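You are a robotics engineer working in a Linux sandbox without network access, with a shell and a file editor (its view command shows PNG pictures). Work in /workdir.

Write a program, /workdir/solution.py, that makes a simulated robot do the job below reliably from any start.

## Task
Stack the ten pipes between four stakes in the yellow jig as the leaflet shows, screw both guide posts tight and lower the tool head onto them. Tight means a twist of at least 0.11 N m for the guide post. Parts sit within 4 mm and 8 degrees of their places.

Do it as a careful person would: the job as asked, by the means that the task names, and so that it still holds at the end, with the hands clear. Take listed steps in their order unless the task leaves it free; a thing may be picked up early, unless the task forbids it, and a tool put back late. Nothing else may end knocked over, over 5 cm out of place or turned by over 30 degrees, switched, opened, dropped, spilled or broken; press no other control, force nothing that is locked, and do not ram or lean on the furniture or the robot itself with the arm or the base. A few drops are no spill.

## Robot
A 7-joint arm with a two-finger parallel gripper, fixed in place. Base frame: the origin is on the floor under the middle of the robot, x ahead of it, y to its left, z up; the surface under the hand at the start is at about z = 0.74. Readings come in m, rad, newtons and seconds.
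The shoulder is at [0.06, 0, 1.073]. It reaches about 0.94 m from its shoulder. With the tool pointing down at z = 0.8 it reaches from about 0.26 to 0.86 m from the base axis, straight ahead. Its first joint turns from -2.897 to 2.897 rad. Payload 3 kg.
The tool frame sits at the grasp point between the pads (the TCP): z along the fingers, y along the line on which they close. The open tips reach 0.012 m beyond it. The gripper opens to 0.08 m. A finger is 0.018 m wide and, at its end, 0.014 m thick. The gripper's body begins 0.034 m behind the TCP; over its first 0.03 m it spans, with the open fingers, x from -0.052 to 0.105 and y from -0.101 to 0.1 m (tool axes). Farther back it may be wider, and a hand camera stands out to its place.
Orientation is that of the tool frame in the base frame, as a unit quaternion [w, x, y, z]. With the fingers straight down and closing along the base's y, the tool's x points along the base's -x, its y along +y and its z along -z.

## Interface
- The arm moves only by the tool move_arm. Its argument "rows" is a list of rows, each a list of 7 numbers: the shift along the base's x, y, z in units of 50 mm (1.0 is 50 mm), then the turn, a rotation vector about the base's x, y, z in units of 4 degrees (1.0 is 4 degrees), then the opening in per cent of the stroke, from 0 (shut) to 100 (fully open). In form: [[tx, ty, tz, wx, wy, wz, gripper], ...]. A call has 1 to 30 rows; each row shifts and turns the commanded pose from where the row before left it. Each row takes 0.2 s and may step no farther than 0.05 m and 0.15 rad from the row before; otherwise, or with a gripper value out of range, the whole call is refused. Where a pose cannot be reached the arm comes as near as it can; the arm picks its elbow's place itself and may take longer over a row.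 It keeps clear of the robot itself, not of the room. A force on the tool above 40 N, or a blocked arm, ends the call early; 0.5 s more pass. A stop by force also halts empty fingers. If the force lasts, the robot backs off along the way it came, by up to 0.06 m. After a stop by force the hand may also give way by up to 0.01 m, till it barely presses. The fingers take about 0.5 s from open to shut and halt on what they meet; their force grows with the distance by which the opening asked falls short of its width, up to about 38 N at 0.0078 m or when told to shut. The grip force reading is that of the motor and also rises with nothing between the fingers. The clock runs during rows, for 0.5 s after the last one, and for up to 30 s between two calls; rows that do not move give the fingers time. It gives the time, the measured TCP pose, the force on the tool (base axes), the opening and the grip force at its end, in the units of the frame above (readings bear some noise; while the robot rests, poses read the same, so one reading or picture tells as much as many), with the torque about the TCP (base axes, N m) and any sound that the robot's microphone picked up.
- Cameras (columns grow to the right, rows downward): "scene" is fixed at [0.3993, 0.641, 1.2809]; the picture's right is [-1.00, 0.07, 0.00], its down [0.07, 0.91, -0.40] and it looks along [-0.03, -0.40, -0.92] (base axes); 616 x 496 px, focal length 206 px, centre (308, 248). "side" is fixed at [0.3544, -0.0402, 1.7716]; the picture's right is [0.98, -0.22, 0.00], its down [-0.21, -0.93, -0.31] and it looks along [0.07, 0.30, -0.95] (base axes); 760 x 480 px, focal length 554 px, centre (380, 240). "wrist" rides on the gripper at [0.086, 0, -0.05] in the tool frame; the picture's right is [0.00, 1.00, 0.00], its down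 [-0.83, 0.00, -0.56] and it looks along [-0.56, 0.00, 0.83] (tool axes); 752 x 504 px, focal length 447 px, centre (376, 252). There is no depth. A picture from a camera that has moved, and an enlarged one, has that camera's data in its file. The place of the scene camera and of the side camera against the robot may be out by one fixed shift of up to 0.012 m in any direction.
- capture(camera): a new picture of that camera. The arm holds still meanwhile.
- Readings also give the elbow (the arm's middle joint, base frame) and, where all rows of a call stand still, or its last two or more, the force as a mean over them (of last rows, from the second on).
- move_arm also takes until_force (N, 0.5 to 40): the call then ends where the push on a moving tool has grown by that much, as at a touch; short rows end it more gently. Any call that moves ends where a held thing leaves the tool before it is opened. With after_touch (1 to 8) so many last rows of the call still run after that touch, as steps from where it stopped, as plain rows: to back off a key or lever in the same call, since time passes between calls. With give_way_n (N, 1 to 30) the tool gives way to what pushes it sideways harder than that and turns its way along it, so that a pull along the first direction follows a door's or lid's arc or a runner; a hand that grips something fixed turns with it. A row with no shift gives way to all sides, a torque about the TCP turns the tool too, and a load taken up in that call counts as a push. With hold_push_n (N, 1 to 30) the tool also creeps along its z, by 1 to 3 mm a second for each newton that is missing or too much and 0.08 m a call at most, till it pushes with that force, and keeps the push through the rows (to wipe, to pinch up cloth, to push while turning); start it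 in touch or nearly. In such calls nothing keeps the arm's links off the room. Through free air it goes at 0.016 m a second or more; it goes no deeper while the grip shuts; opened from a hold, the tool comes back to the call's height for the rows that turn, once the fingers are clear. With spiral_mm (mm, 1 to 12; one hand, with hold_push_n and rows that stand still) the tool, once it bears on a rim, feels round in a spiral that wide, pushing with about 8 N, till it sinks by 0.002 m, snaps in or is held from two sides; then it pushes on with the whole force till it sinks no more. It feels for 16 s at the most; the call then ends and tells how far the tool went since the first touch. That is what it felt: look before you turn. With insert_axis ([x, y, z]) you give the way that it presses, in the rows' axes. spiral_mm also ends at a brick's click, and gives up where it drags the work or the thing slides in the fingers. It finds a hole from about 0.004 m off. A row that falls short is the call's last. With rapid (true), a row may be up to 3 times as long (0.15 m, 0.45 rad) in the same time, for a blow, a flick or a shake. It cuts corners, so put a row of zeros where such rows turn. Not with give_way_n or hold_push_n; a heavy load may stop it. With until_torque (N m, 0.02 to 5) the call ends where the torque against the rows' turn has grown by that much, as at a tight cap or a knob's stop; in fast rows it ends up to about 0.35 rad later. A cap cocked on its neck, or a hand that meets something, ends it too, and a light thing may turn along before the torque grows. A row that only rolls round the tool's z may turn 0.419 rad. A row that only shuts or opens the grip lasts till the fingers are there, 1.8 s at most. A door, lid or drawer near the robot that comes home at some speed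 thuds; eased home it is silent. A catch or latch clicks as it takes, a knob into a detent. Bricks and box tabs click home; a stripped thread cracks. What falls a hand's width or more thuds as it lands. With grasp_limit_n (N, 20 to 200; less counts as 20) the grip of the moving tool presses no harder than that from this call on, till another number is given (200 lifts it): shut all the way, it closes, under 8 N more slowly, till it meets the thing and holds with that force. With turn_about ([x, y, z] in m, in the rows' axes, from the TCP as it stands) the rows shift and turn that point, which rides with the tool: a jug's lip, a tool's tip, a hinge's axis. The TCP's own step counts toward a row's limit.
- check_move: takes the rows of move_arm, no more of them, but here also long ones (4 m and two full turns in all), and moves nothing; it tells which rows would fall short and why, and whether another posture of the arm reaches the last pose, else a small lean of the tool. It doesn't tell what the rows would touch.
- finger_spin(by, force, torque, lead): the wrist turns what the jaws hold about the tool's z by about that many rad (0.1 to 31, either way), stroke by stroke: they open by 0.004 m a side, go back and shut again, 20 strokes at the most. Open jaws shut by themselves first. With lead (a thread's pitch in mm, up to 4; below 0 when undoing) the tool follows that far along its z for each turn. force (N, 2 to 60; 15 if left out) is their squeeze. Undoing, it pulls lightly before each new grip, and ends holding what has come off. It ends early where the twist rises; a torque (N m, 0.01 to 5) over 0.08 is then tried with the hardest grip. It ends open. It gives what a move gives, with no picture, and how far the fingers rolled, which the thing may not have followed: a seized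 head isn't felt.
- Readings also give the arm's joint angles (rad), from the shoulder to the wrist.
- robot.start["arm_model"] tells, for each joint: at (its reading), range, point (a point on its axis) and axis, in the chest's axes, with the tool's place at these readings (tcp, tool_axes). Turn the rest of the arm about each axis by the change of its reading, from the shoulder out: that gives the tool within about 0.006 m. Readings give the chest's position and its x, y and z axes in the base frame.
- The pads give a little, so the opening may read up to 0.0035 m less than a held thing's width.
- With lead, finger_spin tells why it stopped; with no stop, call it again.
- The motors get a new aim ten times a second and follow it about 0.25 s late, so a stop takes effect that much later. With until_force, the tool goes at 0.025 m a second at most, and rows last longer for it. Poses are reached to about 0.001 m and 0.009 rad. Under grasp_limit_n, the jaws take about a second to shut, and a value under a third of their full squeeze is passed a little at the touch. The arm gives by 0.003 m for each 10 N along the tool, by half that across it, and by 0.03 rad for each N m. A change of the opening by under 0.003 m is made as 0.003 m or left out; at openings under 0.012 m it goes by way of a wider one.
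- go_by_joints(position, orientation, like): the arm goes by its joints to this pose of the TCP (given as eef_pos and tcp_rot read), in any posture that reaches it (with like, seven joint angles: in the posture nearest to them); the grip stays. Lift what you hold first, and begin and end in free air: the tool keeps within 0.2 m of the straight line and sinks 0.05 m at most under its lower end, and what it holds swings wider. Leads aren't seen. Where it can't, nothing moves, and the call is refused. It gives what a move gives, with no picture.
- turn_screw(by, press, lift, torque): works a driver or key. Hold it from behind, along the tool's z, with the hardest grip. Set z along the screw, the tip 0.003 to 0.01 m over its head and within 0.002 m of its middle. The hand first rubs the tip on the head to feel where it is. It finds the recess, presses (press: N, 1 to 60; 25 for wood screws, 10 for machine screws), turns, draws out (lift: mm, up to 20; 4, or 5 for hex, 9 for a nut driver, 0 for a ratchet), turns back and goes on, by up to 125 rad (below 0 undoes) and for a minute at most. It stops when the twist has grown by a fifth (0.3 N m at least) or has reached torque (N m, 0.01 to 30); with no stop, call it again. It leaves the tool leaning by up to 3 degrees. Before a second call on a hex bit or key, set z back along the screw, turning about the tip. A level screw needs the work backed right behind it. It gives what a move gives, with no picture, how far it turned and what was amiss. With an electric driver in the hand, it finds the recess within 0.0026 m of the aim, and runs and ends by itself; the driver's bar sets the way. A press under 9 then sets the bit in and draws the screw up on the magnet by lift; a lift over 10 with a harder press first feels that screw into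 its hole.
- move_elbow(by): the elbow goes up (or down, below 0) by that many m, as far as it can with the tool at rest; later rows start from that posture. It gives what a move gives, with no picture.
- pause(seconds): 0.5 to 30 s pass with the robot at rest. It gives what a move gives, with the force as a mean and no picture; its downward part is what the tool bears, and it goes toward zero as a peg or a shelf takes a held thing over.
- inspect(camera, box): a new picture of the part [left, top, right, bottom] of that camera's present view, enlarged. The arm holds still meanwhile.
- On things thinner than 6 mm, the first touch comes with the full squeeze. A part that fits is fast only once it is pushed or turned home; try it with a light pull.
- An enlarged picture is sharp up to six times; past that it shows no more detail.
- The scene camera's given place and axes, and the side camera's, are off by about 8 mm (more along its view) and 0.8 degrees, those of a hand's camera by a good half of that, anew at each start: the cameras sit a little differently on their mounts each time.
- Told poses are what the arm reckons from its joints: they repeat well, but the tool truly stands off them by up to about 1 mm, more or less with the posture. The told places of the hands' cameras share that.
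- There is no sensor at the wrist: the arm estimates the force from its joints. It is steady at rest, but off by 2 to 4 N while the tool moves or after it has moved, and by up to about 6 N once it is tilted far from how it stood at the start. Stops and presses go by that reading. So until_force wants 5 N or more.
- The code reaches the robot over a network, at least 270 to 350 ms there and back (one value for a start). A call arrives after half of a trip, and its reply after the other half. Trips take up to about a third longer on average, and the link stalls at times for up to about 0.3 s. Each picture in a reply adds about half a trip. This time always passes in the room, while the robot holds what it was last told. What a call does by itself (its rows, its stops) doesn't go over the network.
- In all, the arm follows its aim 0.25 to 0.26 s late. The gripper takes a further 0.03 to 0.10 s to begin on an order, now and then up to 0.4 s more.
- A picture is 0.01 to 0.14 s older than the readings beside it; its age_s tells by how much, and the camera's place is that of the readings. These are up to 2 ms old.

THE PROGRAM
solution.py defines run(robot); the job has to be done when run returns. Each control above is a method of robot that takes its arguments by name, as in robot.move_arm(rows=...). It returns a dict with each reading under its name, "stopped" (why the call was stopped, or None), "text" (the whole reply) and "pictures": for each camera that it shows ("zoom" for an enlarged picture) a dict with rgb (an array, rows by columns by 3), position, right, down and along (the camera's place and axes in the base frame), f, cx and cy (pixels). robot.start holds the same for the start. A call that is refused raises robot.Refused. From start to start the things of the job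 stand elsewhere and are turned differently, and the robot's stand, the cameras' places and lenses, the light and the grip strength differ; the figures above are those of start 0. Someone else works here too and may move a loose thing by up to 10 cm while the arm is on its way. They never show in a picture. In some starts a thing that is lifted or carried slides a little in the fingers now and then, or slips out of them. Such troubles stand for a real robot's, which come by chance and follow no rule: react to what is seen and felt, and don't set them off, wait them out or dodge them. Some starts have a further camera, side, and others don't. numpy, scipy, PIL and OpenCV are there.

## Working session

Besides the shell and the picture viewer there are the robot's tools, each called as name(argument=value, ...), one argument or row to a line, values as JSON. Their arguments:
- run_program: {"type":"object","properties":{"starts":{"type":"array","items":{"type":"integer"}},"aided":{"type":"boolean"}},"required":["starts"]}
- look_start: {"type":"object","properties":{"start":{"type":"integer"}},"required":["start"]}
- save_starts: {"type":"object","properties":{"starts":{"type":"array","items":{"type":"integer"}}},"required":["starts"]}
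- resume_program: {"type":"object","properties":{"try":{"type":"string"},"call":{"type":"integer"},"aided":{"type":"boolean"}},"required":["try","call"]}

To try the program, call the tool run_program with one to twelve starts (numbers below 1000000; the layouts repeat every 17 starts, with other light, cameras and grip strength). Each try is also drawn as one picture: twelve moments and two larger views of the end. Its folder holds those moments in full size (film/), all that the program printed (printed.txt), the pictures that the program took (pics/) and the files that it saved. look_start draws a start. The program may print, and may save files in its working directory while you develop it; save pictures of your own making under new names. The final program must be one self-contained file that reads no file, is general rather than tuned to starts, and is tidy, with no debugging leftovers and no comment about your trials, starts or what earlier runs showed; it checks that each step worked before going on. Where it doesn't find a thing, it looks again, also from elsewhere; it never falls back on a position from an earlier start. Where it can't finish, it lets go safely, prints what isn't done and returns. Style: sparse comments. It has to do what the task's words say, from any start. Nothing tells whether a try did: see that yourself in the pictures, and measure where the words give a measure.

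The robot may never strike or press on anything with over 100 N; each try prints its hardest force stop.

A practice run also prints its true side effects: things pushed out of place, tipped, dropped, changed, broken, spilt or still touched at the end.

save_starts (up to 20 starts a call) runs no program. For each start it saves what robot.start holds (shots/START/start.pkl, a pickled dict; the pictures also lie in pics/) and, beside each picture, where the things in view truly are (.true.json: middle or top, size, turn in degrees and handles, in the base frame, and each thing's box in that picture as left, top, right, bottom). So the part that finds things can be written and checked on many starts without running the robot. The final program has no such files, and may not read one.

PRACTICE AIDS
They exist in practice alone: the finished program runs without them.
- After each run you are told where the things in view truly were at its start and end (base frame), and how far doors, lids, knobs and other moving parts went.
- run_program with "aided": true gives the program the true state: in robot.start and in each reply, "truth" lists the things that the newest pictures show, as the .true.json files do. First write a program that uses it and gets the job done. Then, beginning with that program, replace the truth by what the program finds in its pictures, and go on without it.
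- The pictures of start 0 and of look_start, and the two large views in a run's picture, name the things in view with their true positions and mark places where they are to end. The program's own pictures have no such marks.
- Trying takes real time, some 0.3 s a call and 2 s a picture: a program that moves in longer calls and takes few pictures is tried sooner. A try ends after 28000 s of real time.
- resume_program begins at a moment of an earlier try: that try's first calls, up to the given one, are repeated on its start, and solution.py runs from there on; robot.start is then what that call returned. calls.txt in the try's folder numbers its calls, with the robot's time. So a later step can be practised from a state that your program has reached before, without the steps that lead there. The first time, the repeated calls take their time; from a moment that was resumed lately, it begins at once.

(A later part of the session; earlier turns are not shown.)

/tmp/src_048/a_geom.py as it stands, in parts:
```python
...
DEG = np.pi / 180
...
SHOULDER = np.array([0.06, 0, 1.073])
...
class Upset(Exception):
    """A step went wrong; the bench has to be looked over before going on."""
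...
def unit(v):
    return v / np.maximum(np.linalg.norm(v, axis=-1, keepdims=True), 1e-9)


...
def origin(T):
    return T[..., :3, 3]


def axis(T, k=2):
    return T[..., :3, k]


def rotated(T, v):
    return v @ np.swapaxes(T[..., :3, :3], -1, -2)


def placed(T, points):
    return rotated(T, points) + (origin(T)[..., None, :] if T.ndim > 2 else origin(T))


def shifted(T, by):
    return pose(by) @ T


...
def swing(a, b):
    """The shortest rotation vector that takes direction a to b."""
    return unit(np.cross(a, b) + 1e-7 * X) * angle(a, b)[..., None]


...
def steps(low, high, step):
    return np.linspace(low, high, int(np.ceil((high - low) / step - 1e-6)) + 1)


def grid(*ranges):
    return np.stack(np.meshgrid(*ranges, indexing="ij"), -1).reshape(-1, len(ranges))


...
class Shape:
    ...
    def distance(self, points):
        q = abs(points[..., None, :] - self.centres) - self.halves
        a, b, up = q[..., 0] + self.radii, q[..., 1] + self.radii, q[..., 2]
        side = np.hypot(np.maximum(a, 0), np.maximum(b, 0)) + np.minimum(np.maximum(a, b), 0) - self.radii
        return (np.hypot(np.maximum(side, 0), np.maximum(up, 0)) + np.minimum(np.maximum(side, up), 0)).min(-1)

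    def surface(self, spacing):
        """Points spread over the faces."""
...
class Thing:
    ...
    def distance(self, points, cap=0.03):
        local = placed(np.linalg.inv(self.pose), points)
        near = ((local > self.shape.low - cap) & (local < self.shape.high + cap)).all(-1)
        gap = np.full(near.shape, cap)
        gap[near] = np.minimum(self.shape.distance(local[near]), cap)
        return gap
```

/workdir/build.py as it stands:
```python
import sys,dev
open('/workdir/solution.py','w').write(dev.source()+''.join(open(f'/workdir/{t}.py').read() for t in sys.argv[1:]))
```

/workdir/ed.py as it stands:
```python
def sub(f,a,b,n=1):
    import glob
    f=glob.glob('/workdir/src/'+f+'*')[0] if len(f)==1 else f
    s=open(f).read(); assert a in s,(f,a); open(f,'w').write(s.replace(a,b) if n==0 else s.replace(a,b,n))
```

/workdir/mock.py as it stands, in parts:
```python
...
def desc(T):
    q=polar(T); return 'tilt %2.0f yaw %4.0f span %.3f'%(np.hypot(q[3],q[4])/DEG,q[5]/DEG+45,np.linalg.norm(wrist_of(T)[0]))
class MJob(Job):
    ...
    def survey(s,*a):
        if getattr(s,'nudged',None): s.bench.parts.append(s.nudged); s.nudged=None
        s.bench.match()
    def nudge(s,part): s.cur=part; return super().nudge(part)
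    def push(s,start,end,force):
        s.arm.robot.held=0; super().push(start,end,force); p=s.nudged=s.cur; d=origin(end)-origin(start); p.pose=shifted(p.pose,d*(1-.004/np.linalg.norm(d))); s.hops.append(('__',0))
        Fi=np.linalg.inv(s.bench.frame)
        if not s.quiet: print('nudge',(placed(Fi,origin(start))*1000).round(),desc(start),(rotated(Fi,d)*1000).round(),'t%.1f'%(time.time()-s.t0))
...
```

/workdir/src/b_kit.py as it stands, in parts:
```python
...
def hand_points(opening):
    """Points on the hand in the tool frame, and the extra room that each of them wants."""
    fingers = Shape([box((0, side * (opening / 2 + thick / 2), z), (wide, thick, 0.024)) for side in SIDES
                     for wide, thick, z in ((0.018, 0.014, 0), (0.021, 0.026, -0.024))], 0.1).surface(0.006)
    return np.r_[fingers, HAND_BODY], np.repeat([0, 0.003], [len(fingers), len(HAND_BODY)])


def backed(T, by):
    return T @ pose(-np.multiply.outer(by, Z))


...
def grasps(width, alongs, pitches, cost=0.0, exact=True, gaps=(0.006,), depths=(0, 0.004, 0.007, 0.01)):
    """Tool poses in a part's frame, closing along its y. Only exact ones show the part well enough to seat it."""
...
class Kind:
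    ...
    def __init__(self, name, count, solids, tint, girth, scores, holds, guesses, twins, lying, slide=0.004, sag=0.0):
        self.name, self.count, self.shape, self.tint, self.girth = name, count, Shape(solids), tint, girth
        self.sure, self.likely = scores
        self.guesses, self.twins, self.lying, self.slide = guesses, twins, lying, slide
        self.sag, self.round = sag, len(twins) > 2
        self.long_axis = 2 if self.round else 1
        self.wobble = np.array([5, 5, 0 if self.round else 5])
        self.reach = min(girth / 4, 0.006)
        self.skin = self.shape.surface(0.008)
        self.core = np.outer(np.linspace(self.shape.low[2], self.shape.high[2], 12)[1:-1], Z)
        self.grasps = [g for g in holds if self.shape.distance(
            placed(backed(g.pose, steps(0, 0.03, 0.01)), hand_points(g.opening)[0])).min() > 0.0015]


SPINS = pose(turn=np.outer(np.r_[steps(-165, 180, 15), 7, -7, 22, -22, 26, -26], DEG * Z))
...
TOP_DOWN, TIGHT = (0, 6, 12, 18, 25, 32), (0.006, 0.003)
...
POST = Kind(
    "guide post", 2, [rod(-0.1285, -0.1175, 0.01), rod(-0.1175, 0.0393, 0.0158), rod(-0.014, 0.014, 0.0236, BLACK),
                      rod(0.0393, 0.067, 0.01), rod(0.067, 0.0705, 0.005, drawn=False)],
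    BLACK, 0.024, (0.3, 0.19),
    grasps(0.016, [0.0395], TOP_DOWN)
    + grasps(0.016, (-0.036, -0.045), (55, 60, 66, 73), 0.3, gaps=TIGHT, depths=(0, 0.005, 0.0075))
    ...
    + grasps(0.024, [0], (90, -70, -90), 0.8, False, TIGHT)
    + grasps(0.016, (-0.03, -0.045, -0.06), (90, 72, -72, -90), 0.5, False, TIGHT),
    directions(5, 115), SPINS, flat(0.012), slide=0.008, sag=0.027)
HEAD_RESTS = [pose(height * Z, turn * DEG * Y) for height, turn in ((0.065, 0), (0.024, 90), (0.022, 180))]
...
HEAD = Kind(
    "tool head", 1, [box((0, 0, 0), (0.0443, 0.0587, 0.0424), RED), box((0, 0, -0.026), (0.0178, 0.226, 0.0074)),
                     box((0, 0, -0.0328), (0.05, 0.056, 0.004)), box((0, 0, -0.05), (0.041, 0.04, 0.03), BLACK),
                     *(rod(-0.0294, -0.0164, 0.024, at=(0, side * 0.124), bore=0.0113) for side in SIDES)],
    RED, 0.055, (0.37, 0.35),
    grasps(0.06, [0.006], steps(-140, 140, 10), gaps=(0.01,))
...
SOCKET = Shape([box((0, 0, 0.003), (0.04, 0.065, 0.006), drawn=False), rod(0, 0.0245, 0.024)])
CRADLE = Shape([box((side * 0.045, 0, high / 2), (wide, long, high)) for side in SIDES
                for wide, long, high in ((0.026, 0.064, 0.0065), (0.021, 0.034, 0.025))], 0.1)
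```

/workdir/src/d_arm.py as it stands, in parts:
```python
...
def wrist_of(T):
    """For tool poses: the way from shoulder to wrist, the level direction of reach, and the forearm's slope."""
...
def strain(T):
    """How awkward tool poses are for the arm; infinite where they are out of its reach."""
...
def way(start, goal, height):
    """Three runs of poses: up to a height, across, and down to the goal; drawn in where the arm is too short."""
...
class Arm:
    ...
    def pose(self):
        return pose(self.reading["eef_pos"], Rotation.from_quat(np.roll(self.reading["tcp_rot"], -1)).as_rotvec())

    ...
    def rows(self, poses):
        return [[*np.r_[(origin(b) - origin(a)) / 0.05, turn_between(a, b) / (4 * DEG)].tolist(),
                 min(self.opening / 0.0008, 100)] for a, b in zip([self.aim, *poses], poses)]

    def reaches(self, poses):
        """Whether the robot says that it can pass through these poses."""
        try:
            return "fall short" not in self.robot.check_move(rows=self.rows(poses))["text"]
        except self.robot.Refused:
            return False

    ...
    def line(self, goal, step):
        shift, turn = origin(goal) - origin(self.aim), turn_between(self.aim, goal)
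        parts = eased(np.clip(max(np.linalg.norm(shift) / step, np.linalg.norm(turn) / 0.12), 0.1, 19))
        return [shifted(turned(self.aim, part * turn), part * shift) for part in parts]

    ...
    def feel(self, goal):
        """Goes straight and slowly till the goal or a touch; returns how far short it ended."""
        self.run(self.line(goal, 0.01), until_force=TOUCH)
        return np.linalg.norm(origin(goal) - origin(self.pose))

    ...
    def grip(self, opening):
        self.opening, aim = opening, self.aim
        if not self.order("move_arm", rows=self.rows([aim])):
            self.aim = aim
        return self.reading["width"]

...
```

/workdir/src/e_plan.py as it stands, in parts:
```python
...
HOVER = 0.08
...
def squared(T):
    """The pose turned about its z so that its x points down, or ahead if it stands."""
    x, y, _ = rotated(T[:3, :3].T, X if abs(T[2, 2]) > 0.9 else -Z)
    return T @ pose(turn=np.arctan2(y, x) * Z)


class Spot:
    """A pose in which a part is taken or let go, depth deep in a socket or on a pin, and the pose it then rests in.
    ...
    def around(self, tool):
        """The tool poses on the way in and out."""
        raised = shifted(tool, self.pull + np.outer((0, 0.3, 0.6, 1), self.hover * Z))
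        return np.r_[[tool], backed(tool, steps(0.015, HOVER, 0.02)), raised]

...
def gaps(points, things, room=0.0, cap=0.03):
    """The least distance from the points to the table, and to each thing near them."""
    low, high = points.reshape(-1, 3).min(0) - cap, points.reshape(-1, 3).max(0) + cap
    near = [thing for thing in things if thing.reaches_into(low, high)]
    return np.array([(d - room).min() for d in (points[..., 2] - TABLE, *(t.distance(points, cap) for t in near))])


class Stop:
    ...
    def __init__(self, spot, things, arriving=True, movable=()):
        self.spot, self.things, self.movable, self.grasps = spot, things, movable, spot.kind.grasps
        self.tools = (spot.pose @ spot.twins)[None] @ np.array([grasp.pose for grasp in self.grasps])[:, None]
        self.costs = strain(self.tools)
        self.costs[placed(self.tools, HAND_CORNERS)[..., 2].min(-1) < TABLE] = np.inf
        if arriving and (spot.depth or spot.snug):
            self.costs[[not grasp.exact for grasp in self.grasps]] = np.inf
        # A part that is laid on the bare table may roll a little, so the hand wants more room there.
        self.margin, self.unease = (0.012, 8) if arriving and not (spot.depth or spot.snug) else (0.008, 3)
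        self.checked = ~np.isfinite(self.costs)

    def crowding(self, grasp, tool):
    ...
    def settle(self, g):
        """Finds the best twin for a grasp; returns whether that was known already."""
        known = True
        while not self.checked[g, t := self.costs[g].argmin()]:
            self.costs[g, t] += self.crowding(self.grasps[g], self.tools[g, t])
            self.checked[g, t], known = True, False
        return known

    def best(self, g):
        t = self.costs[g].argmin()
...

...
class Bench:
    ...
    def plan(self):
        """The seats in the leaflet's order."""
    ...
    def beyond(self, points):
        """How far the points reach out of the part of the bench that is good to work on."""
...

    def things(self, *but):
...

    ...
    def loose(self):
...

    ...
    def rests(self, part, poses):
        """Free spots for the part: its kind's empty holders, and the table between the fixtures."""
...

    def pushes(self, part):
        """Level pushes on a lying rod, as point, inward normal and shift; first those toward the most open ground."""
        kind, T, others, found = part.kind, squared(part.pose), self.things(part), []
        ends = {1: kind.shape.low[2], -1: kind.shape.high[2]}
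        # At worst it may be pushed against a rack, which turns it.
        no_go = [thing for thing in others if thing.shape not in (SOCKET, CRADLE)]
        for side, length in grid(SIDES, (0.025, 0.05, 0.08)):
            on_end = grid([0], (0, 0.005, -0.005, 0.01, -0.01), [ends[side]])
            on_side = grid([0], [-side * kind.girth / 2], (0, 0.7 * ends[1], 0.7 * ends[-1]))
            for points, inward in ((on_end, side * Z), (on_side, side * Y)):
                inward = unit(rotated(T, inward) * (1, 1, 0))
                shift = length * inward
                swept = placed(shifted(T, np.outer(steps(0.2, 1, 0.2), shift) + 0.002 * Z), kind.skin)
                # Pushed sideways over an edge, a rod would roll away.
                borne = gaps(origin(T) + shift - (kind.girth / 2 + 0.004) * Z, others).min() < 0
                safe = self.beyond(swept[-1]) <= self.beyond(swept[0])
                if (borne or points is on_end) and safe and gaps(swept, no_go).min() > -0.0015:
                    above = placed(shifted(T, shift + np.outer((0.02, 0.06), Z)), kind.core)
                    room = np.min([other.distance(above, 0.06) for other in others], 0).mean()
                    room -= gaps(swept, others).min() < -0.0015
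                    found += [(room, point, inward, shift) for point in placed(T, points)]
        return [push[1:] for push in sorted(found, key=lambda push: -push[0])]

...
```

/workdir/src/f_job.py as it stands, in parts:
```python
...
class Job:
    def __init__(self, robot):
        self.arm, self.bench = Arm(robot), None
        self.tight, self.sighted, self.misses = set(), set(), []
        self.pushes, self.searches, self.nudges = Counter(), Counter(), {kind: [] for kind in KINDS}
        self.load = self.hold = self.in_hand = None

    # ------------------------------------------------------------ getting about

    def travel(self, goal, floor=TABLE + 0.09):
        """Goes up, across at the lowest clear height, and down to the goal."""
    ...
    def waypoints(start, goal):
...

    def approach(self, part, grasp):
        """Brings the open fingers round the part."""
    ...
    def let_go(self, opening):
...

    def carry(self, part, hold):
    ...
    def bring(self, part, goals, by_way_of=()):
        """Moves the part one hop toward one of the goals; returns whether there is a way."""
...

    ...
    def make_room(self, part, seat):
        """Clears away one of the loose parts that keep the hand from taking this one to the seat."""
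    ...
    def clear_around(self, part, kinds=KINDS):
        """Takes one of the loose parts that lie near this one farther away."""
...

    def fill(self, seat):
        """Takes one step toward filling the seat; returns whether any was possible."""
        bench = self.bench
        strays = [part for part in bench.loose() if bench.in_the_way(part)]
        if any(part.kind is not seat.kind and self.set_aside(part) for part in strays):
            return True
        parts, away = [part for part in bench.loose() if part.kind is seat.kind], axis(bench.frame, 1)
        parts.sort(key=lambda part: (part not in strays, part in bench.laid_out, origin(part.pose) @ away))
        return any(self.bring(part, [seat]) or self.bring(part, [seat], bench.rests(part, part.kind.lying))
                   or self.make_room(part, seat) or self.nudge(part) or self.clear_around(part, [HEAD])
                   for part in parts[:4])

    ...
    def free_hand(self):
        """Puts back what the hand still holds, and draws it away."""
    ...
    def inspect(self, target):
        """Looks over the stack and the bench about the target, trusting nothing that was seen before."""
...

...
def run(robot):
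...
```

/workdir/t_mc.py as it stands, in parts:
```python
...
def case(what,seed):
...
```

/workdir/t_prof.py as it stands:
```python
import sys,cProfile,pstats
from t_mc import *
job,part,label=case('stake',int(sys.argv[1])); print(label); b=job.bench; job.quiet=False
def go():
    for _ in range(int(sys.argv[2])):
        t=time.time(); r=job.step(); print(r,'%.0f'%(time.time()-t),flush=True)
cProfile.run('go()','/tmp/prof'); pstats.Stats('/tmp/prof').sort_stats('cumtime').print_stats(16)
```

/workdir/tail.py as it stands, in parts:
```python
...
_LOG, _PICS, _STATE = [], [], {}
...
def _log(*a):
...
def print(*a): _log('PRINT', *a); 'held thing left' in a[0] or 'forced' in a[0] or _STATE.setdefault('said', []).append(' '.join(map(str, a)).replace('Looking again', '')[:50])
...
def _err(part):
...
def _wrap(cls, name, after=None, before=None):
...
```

```bash
cd /workdir && cat /tmp/s1.txt; grep -h "PLAN guide post.*->" runs/0[2-5]*/log.txt | grep -o "g \[.*" | tr -s ' ' | sort | uniq -c | sort -rn | head -12; cat > /tmp/e4.py <<'E'
from ed import sub
sub('b','''        self.skin = self.shape.surface(0.008)
''','''        self.skin = self.shape.surface(0.008)
        self.middle = np.average(self.shape.centres, 0, self.shape.halves.prod(1))
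''')
sub('b','''    + grasps(0.016, (-0.03, -0.045, -0.06), (90, 72, -72, -90), 0.5, False, TIGHT),''',
'''    + grasps(0.016, (-0.03, -0.045, -0.06), (90, 72, -72, -90), 0.5, False, TIGHT)
    + grasps(0.016, (0.028, -0.08, -0.095, -0.11), (90, 72, -72, -90), 2, False, TIGHT[1:], (0, 0.007)),''')
sub('e','''        if arriving and (spot.depth or spot.snug):
''','''        # A part that is lifted far from its middle swings down in the fingers.
        levers = np.linalg.norm((origin(self.tools) - placed(spot.pose, spot.kind.middle))[..., :2], axis=-1)
        self.costs[(levers > 0.042) & ~spot.pull.any()] = np.inf
        if arriving and (spot.depth or spot.snug):
''')
sub('e','''    def pushes(self, part):
        """Level pushes on a lying rod, as point, inward normal and shift; first those toward the most open ground."""
        kind, T, others, found = part.kind, squared(part.pose), self.things(part), []
        ends = {1: kind.shape.low[2], -1: kind.shape.high[2]}
        # At worst it may be pushed against a rack, which turns it.
        no_go = [thing for thing in others if thing.shape not in (SOCKET, CRADLE)]
''','''    def sweep(self, part, shift):
        """The points that the part passes as it slides by the shift; None if it meets more than a rack or an edge."""
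        swept = placed(shifted(part.pose, np.outer(steps(0.2, 1, 0.2), shift) + 0.002 * Z), part.kind.skin)
        no_go = [thing for thing in self.things(part) if thing.shape not in (SOCKET, CRADLE)]
        if self.beyond(swept[-1]) <= self.beyond(swept[0]) and gaps(swept, no_go).min() > -0.0015:
            return swept
        return None

    def drags(self, part):
        """A lying rod's spot with each pull toward the robot that there is room for."""
        along, home = unit(axis(part.pose) * (1, 1, 0)), unit((SHOULDER - origin(part.pose)) * (1, 1, 0))
        along = along * np.sign(along @ home)
        pulls = [length * unit(along + share * home) for length, share in grid((0.12, 0.08, 0.04), (0, 0.4, 1))]
        return [Spot(part.kind, part.pose, pull=pull) for pull in pulls
                if unit(pull) @ home > 0.5 and self.sweep(part, pull) is not None]

    def pushes(self, part):
        """Level pushes on a lying rod, as point, inward normal and shift; first those toward the most open ground."""
        kind, T, others, found = part.kind, squared(part.pose), self.things(part), []
        ends = {1: kind.shape.low[2], -1: kind.shape.high[2]}
''')
sub('e','''                swept = placed(shifted(T, np.outer(steps(0.2, 1, 0.2), shift) + 0.002 * Z), kind.skin)
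''','''                swept = self.sweep(part, shift)
''')
sub('e','''                safe = self.beyond(swept[-1]) <= self.beyond(swept[0])
                if (borne or points is on_end) and safe and gaps(swept, no_go).min() > -0.0015:
''','''                if swept is not None and (borne or points is on_end):
''')
sub('e','''; None if it meets more than a rack or an edge."""''','''; None if anything but a rack is in its way."""''')
sub('f','''    def fill(self, seat):''','''    def drag(self, part):
        """Draws a fallen post that is too far off to be lifted nearer by one end."""
        arm, fallen = self.arm, part.kind is POST and abs(part.pose[2, 2]) < 0.6
        for spot in self.bench.drags(part) if fallen and self.dragged < 4 else ():
            stop = self.bench.stop(part, spot, False)
            for g in range(len(stop.grasps)):
                stop.settle(g)
            g = stop.costs.min(1).argmin()
            start, tool = stop.best(g)
            if np.isfinite(stop.costs[g].min()) and arm.reaches([*self.waypoints(arm.aim, backed(tool, HOVER)), tool]):
                part.pose, self.dragged = start, self.dragged + 1
                self.approach(part, stop.grasps[g])
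                self.bench.parts.remove(part)
                arm.grip(0)
                for shift in (0.022 * Z, spot.pull):
                    arm.run(arm.line(shifted(arm.aim, shift), 0.01), until_force=15)
                arm.feel(shifted(arm.aim, (tool[2, 3] - arm.aim[2, 3]) * Z))
                self.let_go(stop.grasps[g].opening)
                self.survey([origin(start) + spot.pull])
                return True
        return False

    def fill(self, seat):''')
sub('f','''                   or self.make_room(part, seat) or self.nudge(part) or self.clear_around(part, [HEAD])
                   for part in parts[:4])''','''                   or self.make_room(part, seat) or self.drag(part) or self.nudge(part)
                   or self.clear_around(part, [HEAD]) for part in parts[:4])''')
sub('f','''        self.load = self.hold = self.in_hand = None
''','''        self.load = self.hold = self.in_hand = None
        self.dragged = 0
''')
sub('mock.py','''    def push(s,start,end,force):''','''    def drag(s,part):
        s.arm.robot.held=.016; got=[]; old=s.survey; s.survey=lambda t: got.append(t[0]); r=super().drag(part); del s.survey
        if r:
            d=got[0]-origin(part.pose); part.pose=shifted(part.pose,d); s.bench.parts.append(part); s.hops.append(('__',0))
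            for _ in range(25):
                if gaps(placed(part.pose,part.kind.skin),s.bench.things(part)).min()>-.001: break
                part.pose=shifted(part.pose,.001*Z)
            if not s.quiet: print('drag',(rotated(np.linalg.inv(s.bench.frame),d)*1000).round())
        return r
    def push(s,start,end,force):''')
E
PYTHONPATH=/workdir python /tmp/e4.py; awk 'length>120' src/*.py; timeout 250 python t_case2.py 12 post 15 336 80 11 -0.2 0.98 0.04 | tail -5; timeout 300 python t_mc.py post "[4,12,18,29]" v
```

```text
ok   0 L0 k3 [ 13. -95.   6.] [-0.9   0.43  0.  ] hops 3 nudges 1 t 30
ok   8 L8 k2 [-243.   36.    8.] [-0.93  0.36 -0.09] hops 6 nudges 0 t 99
    233 g [ 0. 0. 39.5]
      4 g [-7. 0. 0.]
      3 g [-10. 0. 0.]
      3 g [ 0. 0. -36.]
      2 g [ 7. 0. -95.]
      2 g [ 7. 0. -80.]
      2 g [ -7. 0. -45.]
      1 g [-4. 0. 0.]
      1 g [ 7. 0. -45.]
      1 g [ 7. 0. -30.]
      1 g [ 7. 0. -110.]
      1 g [ 0. 0. -45.]
    -2.8 0.016 [ -7.   0. -60.] tilt  7 yaw   42 span 0.708 CRADLE -2.8 [ 10.  40. -12.] cost inf
drag [  24. -118.    0.]
guide [360. -38.  12.] tilt  2 yaw   49 span 0.641 -> [-500. -115.   12.] tilt  7 yaw  145 span 0.661 g [ -7.   0. -60.] rows 85 zmax 0.95 t11.3
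guide [-500. -115.   12.] tilt 35 yaw  144 span 0.593 -> [124.   0. 155.] tilt 55 yaw   61 span 0.564 g [ -8.   0. -36.] rows 110 zmax 1.01 t2.2
True 14.038465023040771
nudge [245.  65.  38.] tilt  0 yaw   10 span 0.628 [22. 12.  0.] t6.2
FAIL 4 L4 k15 [374. 137.  16.] [ 0.87  0.48 -0.1 ] hops 1 nudges 1 t 10
FAIL 12 L12 k15 [439. 148.  17.] [ 0.42  0.89 -0.16] hops 0 nudges 0 t 8
drag [-96. -72.   0.]
guide [336.  22.  32.] tilt 15 yaw  -28 span 0.661 -> [-500. -115.   12.] tilt  7 yaw  140 span 0.574 g [-7.  0.  0.] rows 107 zmax 0.97 t14.9
guide [-500. -115.   12.] tilt 35 yaw  141 span 0.558 -> [124.   0. 155.] tilt 55 yaw   63 span 0.520 g [ -8.   0. -36.] rows 111 zmax 1.01 t0.4
ok   18 L1 k15 [432.  94.  13.] [ 0.87  0.5  -0.03] hops 3 nudges 1 t 16
drag [  -5. -120.    0.]
guide [245.   0.  12.] tilt  7 yaw   32 span 0.646 -> [-500. -115.   12.] tilt  7 yaw  144 span 0.637 g [ -7.   0. -30.] rows 89 zmax 0.97 t10.9
guide [-500. -115.   12.] tilt 35 yaw  144 span 0.593 -> [124.   0. 155.] tilt 55 yaw   61 span 0.564 g [ -8.   0. -36.] rows 110 zmax 1.01 t2.2
ok   29 L12 k15 [250. 120.  12.] [-0.1   1.    0.03] hops 3 nudges 1 t 13
```

```bash
cd /workdir && cat > t_drag.py <<'E'
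from t_mc import *
for seed in eval(sys.argv[1]):
    job,part,label=case('post',seed); b=job.bench; print(label); Fi=np.linalg.inv(b.frame)
    sp=b.drags(part); print([(rotated(Fi,s.pull)*1e3).round()[:2].tolist() for s in sp])
    st=b.stop(part,Spot(POST,part.pose,pull=1e-6*X),False)
    for g,gr in enumerate(st.grasps):
        st.settle(g)
        if np.isfinite(st.costs[g].min()): print('  ok',g,(origin(gr.pose)*1e3).round(),desc(st.best(g)[1]),'%.1f'%st.costs[g].min())
    st=b.stop(part,Spot(POST,part.pose,pull=1e-6*X),False); print('  reachable',np.isfinite(st.costs).sum(), 'min span',np.linalg.norm(wrist_of(st.tools)[0],axis=-1).min())
E
python t_drag.py "[4,12]"; cat /tmp/s1.txt
```

```text
4 L4 k15 [374. 137.  16.] [ 0.87  0.48 -0.1 ]
[[-105.0, -58.0], [-96.0, -73.0], [-87.0, -83.0], [-70.0, -39.0], [-64.0, -48.0], [-58.0, -55.0], [-35.0, -19.0], [-32.0, -24.0], [-29.0, -28.0]]
  reachable 151 min span 0.6273511306202832
12 L12 k15 [439. 148.  17.] [ 0.42  0.89 -0.16]
[[-52.0, -108.0], [-55.0, -107.0], [-57.0, -105.0], [-34.0, -72.0], [-37.0, -71.0], [-38.0, -70.0], [-17.0, -36.0], [-18.0, -36.0], [-19.0, -35.0]]
  reachable 0 min span 0.7978082673824693
ok   0 L0 k3 [ 13. -95.   6.] [-0.9   0.43  0.  ] hops 3 nudges 1 t 30
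ok   8 L8 k2 [-243.   36.    8.] [-0.93  0.36 -0.09] hops 6 nudges 0 t 99
```

```bash
cd /workdir && sed -i 's/    + grasps(0.016, (0.028, -0.08, -0.095, -0.11), (90, 72, -72, -90), 2, False, TIGHT\[1:\], (0, 0.007)),/    + grasps(0.016, (0.028, -0.08, -0.1, -0.118), (90, 60, -42, -60, -75, -90), 2, False, TIGHT[1:], (0, 0.007)),/' src/b_kit.py && python t_drag.py "[4,12]" | grep -v "^\[\[" ; pgrep -fa t_mc; timeout 200 python t_prof.py 49 3 | head -8 | cut -c1-170
```

```text
4 L4 k15 [374. 137.  16.] [ 0.87  0.48 -0.1 ]
  ok 208 [   0.    0. -118.] tilt  6 yaw  -33 span 0.672 0.4
  ok 209 [  -7.    0. -118.] tilt  6 yaw  -33 span 0.672 0.4
  ok 212 [   0.    0. -118.] tilt 26 yaw  148 span 0.694 2.8
  ok 213 [   7.    0. -118.] tilt 26 yaw  148 span 0.693 0.9
  ok 214 [   0.    0. -118.] tilt  6 yaw  147 span 0.672 0.4
  ok 215 [   7.    0. -118.] tilt  6 yaw  147 span 0.672 0.5
  reachable 145 min span 0.620212643567167
12 L12 k15 [439. 148.  17.] [ 0.42  0.89 -0.16]
  reachable 0 min span 0.7898100769534987
19840 timeout 1500 python t_mc.py stake [0,8,49]
49 L15 k0 [-330.   51.    6.] [ 0.12  0.99 -0.  ]
pipe [-262.   64.   31.] tilt  0 yaw   66 span 0.615 -> [-500. -115.   17.] tilt  7 yaw  131 span 0.614 g [ -4.   0. -12.] rows 97 zmax 1.10 t30.3
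True 30
pipe [-262.    0.   31.] tilt  7 yaw   63 span 0.583 -> [ 25. 125.  17.] tilt  0 yaw  -91 span 0.618 g [-4.  0. -4.] rows 99 zmax 0.87 t31.2
True 31
pipe [-262.  128.   31.] tilt  0 yaw   69 span 0.669 -> [ 445. -155.   17.] tilt  7 yaw  136 span 0.512 g [ -4.   0. -24.] rows 124 zmax 1.00 t24.9
True 25
Sat Dec 26 01:20:30 2026    /tmp/prof
```

```bash
cd /workdir && cat > topple.py <<'E'
# head laid on its side and taken by its block; second post tipped over far away
def _say(x): _STATE.setdefault('said', []).append(x)
_setup = Job.set_up
def _setup2(self):
    _setup(self); b = self.bench
    head = [p for p in b.parts if p.kind is HEAD][0]
    if not self.bring(head, b.rests(head, HEAD.lying[1:2])): return _say('no lay')
    head = [p for p in b.parts if p.kind is HEAD][0]
    every = HEAD.grasps; HEAD.grasps = [g for g in every if not g.exact]
    spots = [s for s in b.rests(head, HEAD.lying[1:]) if np.linalg.norm(origin(s.pose) - origin(head.pose)) > 0.2]
    hold = self.plan(head, spots); HEAD.grasps = every
    if not hold: return _say('no block plan')
    aim = Job.aim_at
    def aim2(s, spot, goal):
        r = aim(s, spot, goal); _say('block %s' % [(t['tilt'], t['yaw']) for t in _STATE['truth'] if 'head' in t['name']] + _err(head)); return r
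    Job.aim_at = aim2
    try: self.carry(head, hold)
    except Upset as e: _say('block upset %s' % e); self.free_hand(); self.inspect(origin(self.arm.pose))
    finally: Job.aim_at = aim
Job.set_up = _setup2
_lower3 = Job.lower
def _lower4(self, spot, goal):
    if spot is self.bench.seats[15] and not _STATE.get('toppled'):
        _STATE['toppled'] = True; az = _rng.uniform(20, 100) * DEG
        for u in (_rng.uniform(0.25, 0.35), 0.25, 0.2):
            T = self.bench.frame @ pose((u, 0.02, 0.04), 14 * DEG * np.array([-np.sin(az), np.cos(az), 0])) @ pose(0.1285 * Z)
            tools = T @ SPINS @ np.linalg.inv(self.in_hand); c = strain(tools)
            if np.isfinite(c.min()): break
        self.travel(tools[c.argmin()]); self.load = None; self.bench.parts.remove([p for p in self.bench.loose() if p.kind is POST][0])
        self.arm.grip(0.06); self.arm.robot.pause(seconds=1); _say('TOPPLE %.0f %.0f' % (u * 1000, az / DEG))
        raise Upset('forced')
    return _lower3(self, spot, goal)
Job.lower = _lower4
_wrap(Job, 'drag', lambda r, s, p: r and (_say('DRAG'), _log('DRAG')))
E
python build.py tail drops knock topple; python - <<'E'
print([ (40018+(l-40018)%17, l) for l in (12,4,1,15,9,11,14,7)])
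E
cat /tmp/s1.txt | tail -1
```

```text
[(40030, 12), (40022, 4), (40019, 1), (40033, 15), (40027, 9), (40029, 11), (40032, 14), (40025, 7)]
ok   8 L8 k2 [-243.   36.    8.] [-0.93  0.36 -0.09] hops 6 nudges 0 t 99
```

run_program(
  starts=[40030,40022,40019,40033,40027],
  aided=true,
)

```text
start 40030: the program ran to its end; ended at 955 s after 377 calls; force stops 0; side effects: none; picture: runs/054_start40030/film.png
truly, at the start (base frame, m): short pipe middle [0.31, 0.52, 0.771], turned 45.0 degrees; short pipe middle [0.68, 0.15, 0.771], turned 45.0 degrees; short pipe middle [0.353, 0.568, 0.771], turned 45.0 degrees; short pipe middle [0.722, 0.199, 0.771], turned 45.0 degrees; short pipe middle [0.395, 0.616, 0.771], turned 45.0 degrees; short pipe middle [0.768, 0.243, 0.771], turned 45.0 degrees; short pipe middle [0.443, 0.659, 0.771], turned 45.0 degrees; short pipe middle [0.811, 0.291, 0.771], turned 45.0 degrees; short pipe middle [0.486, 0.707, 0.771], turned 45.0 degrees; short pipe middle [0.863, 0.329, 0.771], turned 45.0 degrees; blue stake middle [0.242, 0.652, 0.783], turned -45.0 degrees; blue stake middle [0.281, 0.691, 0.783], turned -45.0 degrees; blue stake middle [0.32, 0.73, 0.783], turned -45.0 degrees; blue stake middle [0.359, 0.769, 0.783], turned -45.0 degrees; red tool head middle [0.515, 0.333, 0.783], turned 176.0 degrees; guide post middle [0.834, 0.113, 0.854], turned -45.0 degrees
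truly, at the end (base frame, m): short pipe middle [0.597, 0.413, 0.79], turned -45.0 degrees; short pipe middle [0.625, 0.387, 0.791], turned -45.0 degrees; short pipe middle [0.541, 0.467, 0.791], turned -45.0 degrees; short pipe middle [0.569, 0.441, 0.791], turned -45.0 degrees; short pipe middle [0.584, 0.428, 0.818], turned -45.0 degrees; short pipe middle [0.612, 0.401, 0.818], turned -45.0 degrees; short pipe middle [0.598, 0.414, 0.845], turned -45.0 degrees; short pipe middle [0.556, 0.455, 0.818], turned -45.0 degrees; short pipe middle [0.584, 0.428, 0.873], turned -45.0 degrees; short pipe middle [0.57, 0.442, 0.845], turned 135.0 degrees; blue stake middle [0.674, 0.401, 0.789], turned -61.0 degrees; blue stake middle [0.557, 0.518, 0.789], turned -45.0 degrees; blue stake middle [0.611, 0.337, 0.789], turned -74.0 degrees; blue stake middle [0.493, 0.455, 0.789], turned -30.0 degrees; red tool head middle [0.179, 0.582, 0.765], turned -45.0 degrees; guide post middle [0.496, 0.515, 0.862], turned 0.0 degrees
['block [(92, -45.0)]err [ 0.3  0.2 -0.5]', 'TOPPLE 318 69', 'Stopping: no guide post can be brought to its plac', 'Not done: place tool head (1), place guide post (1', '10 pipe 2.2 4 stake 1.2 1 head 466.5 1 post 0.8'] [1.4 0.8 2.6]

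start 40022: the program ran to its end; ended at 1230 s after 469 calls; force stops 0; side effects: none; picture: runs/054_start40022/film.png
truly, at the start (base frame, m): short pipe middle [0.239, 0.45, 0.771], turned 45.0 degrees; short pipe middle [0.61, 0.079, 0.771], turned 45.0 degrees; short pipe middle [0.282, 0.497, 0.771], turned 45.0 degrees; short pipe middle [0.651, 0.128, 0.771], turned 45.0 degrees; short pipe middle [0.324, 0.545, 0.771], turned 45.0 degrees; short pipe middle [0.697, 0.172, 0.771], turned 45.0 degrees; short pipe middle [0.372, 0.588, 0.771], turned 45.0 degrees; short pipe middle [0.74, 0.22, 0.771], turned 45.0 degrees; short pipe middle [0.415, 0.636, 0.771], turned 45.0 degrees; short pipe middle [0.792, 0.259, 0.771], turned 45.0 degrees; blue stake middle [0.172, 0.582, 0.783], turned -45.0 degrees; blue stake middle [0.21, 0.62, 0.783], turned -45.0 degrees; blue stake middle [0.249, 0.659, 0.783], turned -45.0 degrees; blue stake middle [0.288, 0.698, 0.783], turned -45.0 degrees; red tool head middle [0.386, 0.279, 0.783], turned -45.0 degrees; guide post middle [0.764, 0.042, 0.854], turned -45.0 degrees
truly, at the end (base frame, m): short pipe middle [0.554, 0.316, 0.791], turned -45.0 degrees; short pipe middle [0.526, 0.343, 0.79], turned -45.0 degrees; short pipe middle [0.499, 0.37, 0.791], turned -45.0 degrees; short pipe middle [0.471, 0.398, 0.79], turned -45.0 degrees; short pipe middle [0.541, 0.33, 0.818], turned -45.0 degrees; short pipe middle [0.513, 0.358, 0.818], turned -45.0 degrees; short pipe middle [0.486, 0.385, 0.818], turned -45.0 degrees; short pipe middle [0.527, 0.344, 0.845], turned -45.0 degrees; short pipe middle [0.5, 0.372, 0.845], turned -45.0 degrees; short pipe middle [0.513, 0.357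, 0.872], turned -45.0 degrees; blue stake middle [0.603, 0.33, 0.789], turned -60.0 degrees; blue stake middle [0.486, 0.448, 0.789], turned -59.0 degrees; blue stake middle [0.54, 0.267, 0.789], turned -60.0 degrees; blue stake middle [0.422, 0.384, 0.789], turned -76.0 degrees; red tool head middle [0.513, 0.357, 0.94], turned -45.0 degrees; guide post middle [0.425, 0.445, 0.862], turned 0.0 degrees
['no lay', 'TOPPLE 321 55', 'KNOCK', 'push False True 4.0', 'uncover True', 'push True True 0.4', 'Done: the stack is built, the posts are tight, the', '10 pipe 1.8 4 stake 0.9 1 head 0.3 1 post 0.7'] [1.8 1.1 1.6]

start 40019: the program ran to its end; ended at 814 s after 326 calls; force stops 0; side effects: none; picture: runs/054_start40019/film.png
truly, at the start (base frame, m): short pipe middle [0.274, 0.485, 0.771], turned 45.0 degrees; short pipe middle [0.645, 0.114, 0.771], turned 45.0 degrees; short pipe middle [0.318, 0.532, 0.771], turned 45.0 degrees; short pipe middle [0.687, 0.163, 0.771], turned 45.0 degrees; short pipe middle [0.36, 0.581, 0.771], turned 45.0 degrees; short pipe middle [0.732, 0.208, 0.771], turned 45.0 degrees; short pipe middle [0.407, 0.624, 0.771], turned 45.0 degrees; short pipe middle [0.775, 0.255, 0.771], turned 45.0 degrees; short pipe middle [0.45, 0.671, 0.771], turned 45.0 degrees; short pipe middle [0.827, 0.294, 0.771], turned 45.0 degrees; blue stake middle [0.207, 0.617, 0.783], turned -45.0 degrees; blue stake middle [0.246, 0.656, 0.783], turned -45.0 degrees; blue stake middle [0.285, 0.695, 0.783], turned -45.0 degrees; blue stake middle [0.324, 0.734, 0.783], turned -45.0 degrees; red tool head middle [0.455, 0.294, 0.783], turned -49.0 degrees; guide post middle [0.799, 0.078, 0.854], turned -45.0 degrees
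truly, at the end (base frame, m): short pipe middle [0.589, 0.351, 0.791], turned -45.0 degrees; short pipe middle [0.561, 0.378, 0.791], turned -45.0 degrees; short pipe middle [0.535, 0.406, 0.79], turned -45.0 degrees; short pipe middle [0.508, 0.434, 0.79], turned -45.0 degrees; short pipe middle [0.575, 0.365, 0.818], turned -45.0 degrees; short pipe middle [0.549, 0.393, 0.818], turned -45.0 degrees; short pipe middle [0.521, 0.42, 0.818], turned -45.0 degrees; short pipe middle [0.561, 0.378, 0.845], turned -45.0 degrees; short pipe middle [0.534, 0.406, 0.845], turned -45.0 degrees; short pipe middle [0.547, 0.392, 0.872], turned -45.0 degrees; blue stake middle [0.638, 0.365, 0.789], turned -60.0 degrees; blue stake middle [0.521, 0.483, 0.789], turned -45.0 degrees; blue stake middle [0.575, 0.302, 0.789], turned -75.0 degrees; blue stake middle [0.458, 0.419, 0.789], turned -30.0 degrees; red tool head middle [0.455, 0.294, 0.783], turned -49.0 degrees; guide post middle [0.46, 0.48, 0.862], turned 0.0 degrees
['no lay', 'TOPPLE 302 80', 'Stopping: no guide post can be brought to its plac', 'Not done: place tool head (1), place guide post (1', '10 pipe 1.5 4 stake 0.9 1 head 207.4 1 post 0.5'] [0.9 0.7 0.9]

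start 40033: the program ran to its end; ended at 1272 s after 484 calls; force stops 0; side effects: none; picture: runs/054_start40033/film.png
truly, at the start (base frame, m): short pipe middle [0.168, 0.52, 0.771], turned 45.0 degrees; short pipe middle [0.539, 0.15, 0.771], turned 45.0 degrees; short pipe middle [0.212, 0.568, 0.771], turned 45.0 degrees; short pipe middle [0.58, 0.199, 0.771], turned 45.0 degrees; short pipe middle [0.254, 0.616, 0.771], turned 45.0 degrees; short pipe middle [0.626, 0.243, 0.771], turned 45.0 degrees; short pipe middle [0.301, 0.659, 0.771], turned 45.0 degrees; short pipe middle [0.669, 0.291, 0.771], turned 45.0 degrees; short pipe middle [0.344, 0.707, 0.771], turned 45.0 degrees; short pipe middle [0.721, 0.33, 0.771], turned 45.0 degrees; blue stake middle [0.101, 0.652, 0.783], turned -45.0 degrees; blue stake middle [0.14, 0.691, 0.783], turned -45.0 degrees; blue stake middle [0.179, 0.73, 0.783], turned -45.0 degrees; blue stake middle [0.217, 0.769, 0.783], turned -45.0 degrees; red tool head middle [0.354, 0.284, 0.783], turned -48.0 degrees; guide post middle [0.693, 0.113, 0.854], turned -45.0 degrees
truly, at the end (base frame, m): short pipe middle [0.483, 0.386, 0.79], turned -45.0 degrees; short pipe middle [0.456, 0.414, 0.79], turned -45.0 degrees; short pipe middle [0.429, 0.443, 0.791], turned -45.0 degrees; short pipe middle [0.4, 0.468, 0.79], turned -45.0 degrees; short pipe middle [0.47, 0.401, 0.818], turned -45.0 degrees; short pipe middle [0.442, 0.428, 0.818], turned -45.0 degrees; short pipe middle [0.415, 0.456, 0.818], turned -45.0 degrees; short pipe middle [0.456, 0.414, 0.845], turned -45.0 degrees; short pipe middle [0.429, 0.442, 0.845], turned -45.0 degrees; short pipe middle [0.442, 0.427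, 0.873], turned -45.0 degrees; blue stake middle [0.532, 0.401, 0.789], turned -44.0 degrees; blue stake middle [0.415, 0.518, 0.789], turned -31.0 degrees; blue stake middle [0.469, 0.338, 0.789], turned -45.0 degrees; blue stake middle [0.352, 0.455, 0.789], turned -45.0 degrees; red tool head middle [0.441, 0.427, 0.94], turned 135.0 degrees; guide post middle [0.354, 0.515, 0.862], turned 0.0 degrees
['block [(92, -45.0)]err [ 0.6  0.4 -1.3]', 'TOPPLE 256 76', 'Done: the stack is built, the posts are tight, the', '10 pipe 2.1 4 stake 0.9 1 head 1.2 1 post 0.5'] [1.5 2.3 2.9]

start 40027: the program ran to its end; ended at 1377 s after 508 calls; force stops 0; side effects: none; picture: runs/054_start40027/film.png
truly, at the start (base frame, m): short pipe middle [0.274, 0.485, 0.771], turned 45.0 degrees; short pipe middle [0.645, 0.114, 0.771], turned 45.0 degrees; short pipe middle [0.318, 0.532, 0.771], turned 45.0 degrees; short pipe middle [0.687, 0.163, 0.771], turned 45.0 degrees; short pipe middle [0.36, 0.581, 0.771], turned 45.0 degrees; short pipe middle [0.732, 0.208, 0.771], turned 45.0 degrees; short pipe middle [0.407, 0.624, 0.771], turned 45.0 degrees; short pipe middle [0.775, 0.255, 0.771], turned 45.0 degrees; short pipe middle [0.45, 0.671, 0.771], turned 45.0 degrees; short pipe middle [0.827, 0.294, 0.771], turned 45.0 degrees; blue stake middle [0.207, 0.617, 0.783], turned -45.0 degrees; blue stake middle [0.246, 0.656, 0.783], turned -45.0 degrees; blue stake middle [0.285, 0.695, 0.783], turned -45.0 degrees; blue stake middle [0.324, 0.734, 0.783], turned -45.0 degrees; red tool head middle [0.468, 0.297, 0.783], turned 148.0 degrees; guide post middle [0.799, 0.078, 0.854], turned -45.0 degrees
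truly, at the end (base frame, m): short pipe middle [0.589, 0.351, 0.79], turned -45.0 degrees; short pipe middle [0.561, 0.378, 0.791], turned 135.0 degrees; short pipe middle [0.538, 0.41, 0.791], turned -45.0 degrees; short pipe middle [0.507, 0.434, 0.79], turned -45.0 degrees; short pipe middle [0.575, 0.364, 0.818], turned -45.0 degrees; short pipe middle [0.548, 0.392, 0.818], turned -45.0 degrees; short pipe middle [0.52, 0.419, 0.818], turned -45.0 degrees; short pipe middle [0.562, 0.378, 0.845], turned -45.0 degrees; short pipe middle [0.534, 0.406, 0.845], turned -45.0 degrees; short pipe middle [0.547, 0.392, 0.872], turned -45.0 degrees; blue stake middle [0.639, 0.366, 0.789], turned -60.0 degrees; blue stake middle [0.521, 0.483, 0.789], turned -45.0 degrees; blue stake middle [0.575, 0.301, 0.789], turned -60.0 degrees; blue stake middle [0.458, 0.419, 0.789], turned -60.0 degrees; red tool head middle [0.548, 0.392, 0.94], turned 135.0 degrees; guide post middle [0.46, 0.48, 0.862], turned 0.0 degrees
['block [(92, 135.0)]err [-0.1 -0.7 -1. ]', 'TOPPLE 250 71', 'DRAG', 'KNOCK', 'push False True 5.0', 'uncover False', 'push False True 5.0', 'uncover False', 'push False True 5.0', 'uncover False', 'push False True 5.0', 'uncover False', 'Not done: push pipe home (1)', '10 pipe 5.3 4 stake 1.2 1 head 0.7 1 post 0.5'] [2.6 2.1 2.5]
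```

```bash
cd /workdir && cat /tmp/s1.txt | tail -1; for r in 40030 40019; do grep "search guide post 1 of 1\|no reach" runs/054_start$r/log.txt | head -3 | cut -c1-150; done; awk '/search guide post 1 of 1/{f=1} f' runs/054_start40027/log.txt | grep "search\|PLAN\|DRAG\|SQUARE\|no reach\|STACK\|PUSH" | cut -c1-150 | head -18
```

```text
FAIL 49 L15 k0 [-330.   51.    6.] [ 0.12  0.99 -0.  ] hops 22 nudges 5 t 801
 905.5 search guide post 1 of 1 views 3 pic 72 t 0.5 [0.49] [375. 161.  11.] [0.34, 0.94, 0.04]
 929.3 search guide post 1 of 1 views 3 pic 76 t 0.6 [0.49] [376. 160.  12.] [0.34, 0.94, 0.04]
 944.9 search guide post 1 of 1 views 3 pic 79 t 0.6 [0.49] [376. 160.  12.] [0.34, 0.94, 0.04]
 768.6 search guide post 1 of 1 views 3 pic 62 t 0.6 [0.51] [384. 140.  10.] [0.18, 0.98, 0.04]
 792.2 search guide post 1 of 1 views 3 pic 66 t 0.6 [0.51] [384. 140.  11.] [0.18, 0.98, 0.04]
 804.9 search guide post 1 of 1 views 3 pic 69 t 0.7 [0.5] [384. 140.  11.] [0.18, 0.98, 0.04]
 886.3 search guide post 1 of 1 views 3 pic 72 t 0.6 [0.44] [258. 154.  13.] [0.32, 0.94, -0.13]
 893.1 PLAN guide post 1 0 t 0.0 none
 893.1 PLAN guide post 1 20 t 0.1 none
 893.1 PLAN guide post 1 1020 t 0.1 none
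 939.7 search guide post 1 of 1 views 3 pic 77 t 0.6 [0.41] [242.  97.  17.] [0.34, 0.92, -0.2]
 939.7 DRAG
 939.7 PLAN guide post 1 0 t 0.0 none
 939.7 PLAN guide post 1 20 t 3.7 [224.  43.  36.] tilt 19 yaw 1 span 0.690 -> [-499.  -55.   19.] tilt 7 yaw 143 span 0.622 g [ -7.   0. -60.]
1010.8 PLAN guide post 1 0 t 0.9 none
1010.8 PLAN guide post 1 20 t 6.6 [-505. -114.   17.] tilt 7 yaw 139 span 0.582 -> [-499. -115.   19.] tilt 7 yaw 140 span 0.575 g [-7.  0.  0.]
1077.4 PLAN guide post 1 0 t 0.1 [-497.  -76.   17.] tilt 34 yaw 142 span 0.559 -> [129.  -5. 119.] tilt 55 yaw 63 span 0.520 g [ -7.5   0.  -36. ]
1231.3 PUSH [-19. -94.  60.] tilt 42 yaw 5 span 0.373 [-0.  16.5  0. ]
1269.0 STACK [-0.1  0.   5.   0.8 -0.4  0.8 -0.2  0.2 -0.2 -0.8] err [['0.2'], ['1.1'], ['-0.2'], ['0.6'], ['0.6'], ['1.2'], ['1.'], ['0.5'], ['0.3'],
1286.2 SQUARE 5.0
1293.2 SQUARE 5.0
1293.2 PLAN tool head 1 0 t 0.0 [ 410. -149.   23.] tilt 31 yaw 45 span 0.677 -> [ -0.  -0. 228.] tilt 60 yaw 6 span 0.412 g [0. 0. 6.]
1335.5 SQUARE 5.0
1351.9 STACK [-0.2  0.1  5.   0.7 -0.5  0.8 -0.2  0.1 -0.2 -0.9] err [['0.1'], ['1.2'], ['-0.2'], ['0.6'], ['0.5'], ['1.2'], ['1.'], ['0.5'], ['0.2'],
```

```bash
cd /workdir && cat > t_drag2.py <<'E'
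from t_mc import *
for n,c,d in ((12,(375,161,11),(.34,.94,.04)),(1,(384,140,10),(.18,.98,.04))):
    job,part,label=case('post',n+17*(n==1)); b=job.bench; Fi=np.linalg.inv(b.frame)
    for p in b.loose():
        if p.kind is POST and p is not part: b.parts.remove(p)
    part.pose=b.frame@pose(np.array(c)/1e3,swing(Z,np.array(d)))
    sp=b.drags(part); print(n,[(rotated(Fi,s.pull)*1e3).round()[:2].tolist() for s in sp])
    st=b.stop(part,Spot(POST,part.pose,pull=1e-6*X),False); print('  reachable',np.isfinite(st.costs).sum(), 'min span',np.linalg.norm(wrist_of(st.tools)[0],axis=-1).min())
    nm=lambda t:t.kind.name if t.kind else [k for k,v in globals().items() if v is t.shape][0]; rows=[]
    for g,t in np.argwhere(np.isfinite(st.costs)):
        pts,room=hand_points(st.grasps[g].opening); rows.append((gaps(placed(st.tools[g,t],pts),st.things,room,.005).min(),g,t))
    for dd,g,t in sorted(rows,reverse=True)[:5]:
        gr=st.grasps[g]; pts,room=hand_points(gr.opening); tool=st.tools[g,t]; P=placed(st.spot.around(tool),pts)
        w=min(st.things,key=lambda o:(o.distance(P,.01)-room).min()); e=w.distance(P,.01)-room
        print('    %.1f'%(dd*1e3),(origin(gr.pose)*1e3).round(),desc(tool),nm(w),'%.1f'%(e.min()*1e3),(pts[e.min(0).argmin()]*1e3).round(),'cost %.1f'%st.crowding(gr,tool))
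E
python t_drag2.py; (timeout 1000 python t_mc.py stake "[49]" v > /tmp/s49.txt &)
```

```text
12 [[-41.0, -113.0], [-45.0, -111.0], [-49.0, -110.0], [-27.0, -75.0], [-30.0, -74.0], [-32.0, -73.0], [-14.0, -38.0], [-15.0, -37.0], [-16.0, -37.0]]
  reachable 0 min span 0.7344304524107905
1 [[-22.0, -118.0], [-33.0, -115.0], [-42.0, -112.0], [-14.0, -79.0], [-22.0, -77.0], [-28.0, -75.0], [-7.0, -39.0], [-11.0, -38.0], [-14.0, -37.0]]
  reachable 1 min span 0.6668841316858122
    -4.1 [  -7.    0. -100.] tilt  2 yaw   23 span 0.707 SOCKET -4.1 [ -9. -25.  12.] cost inf
```

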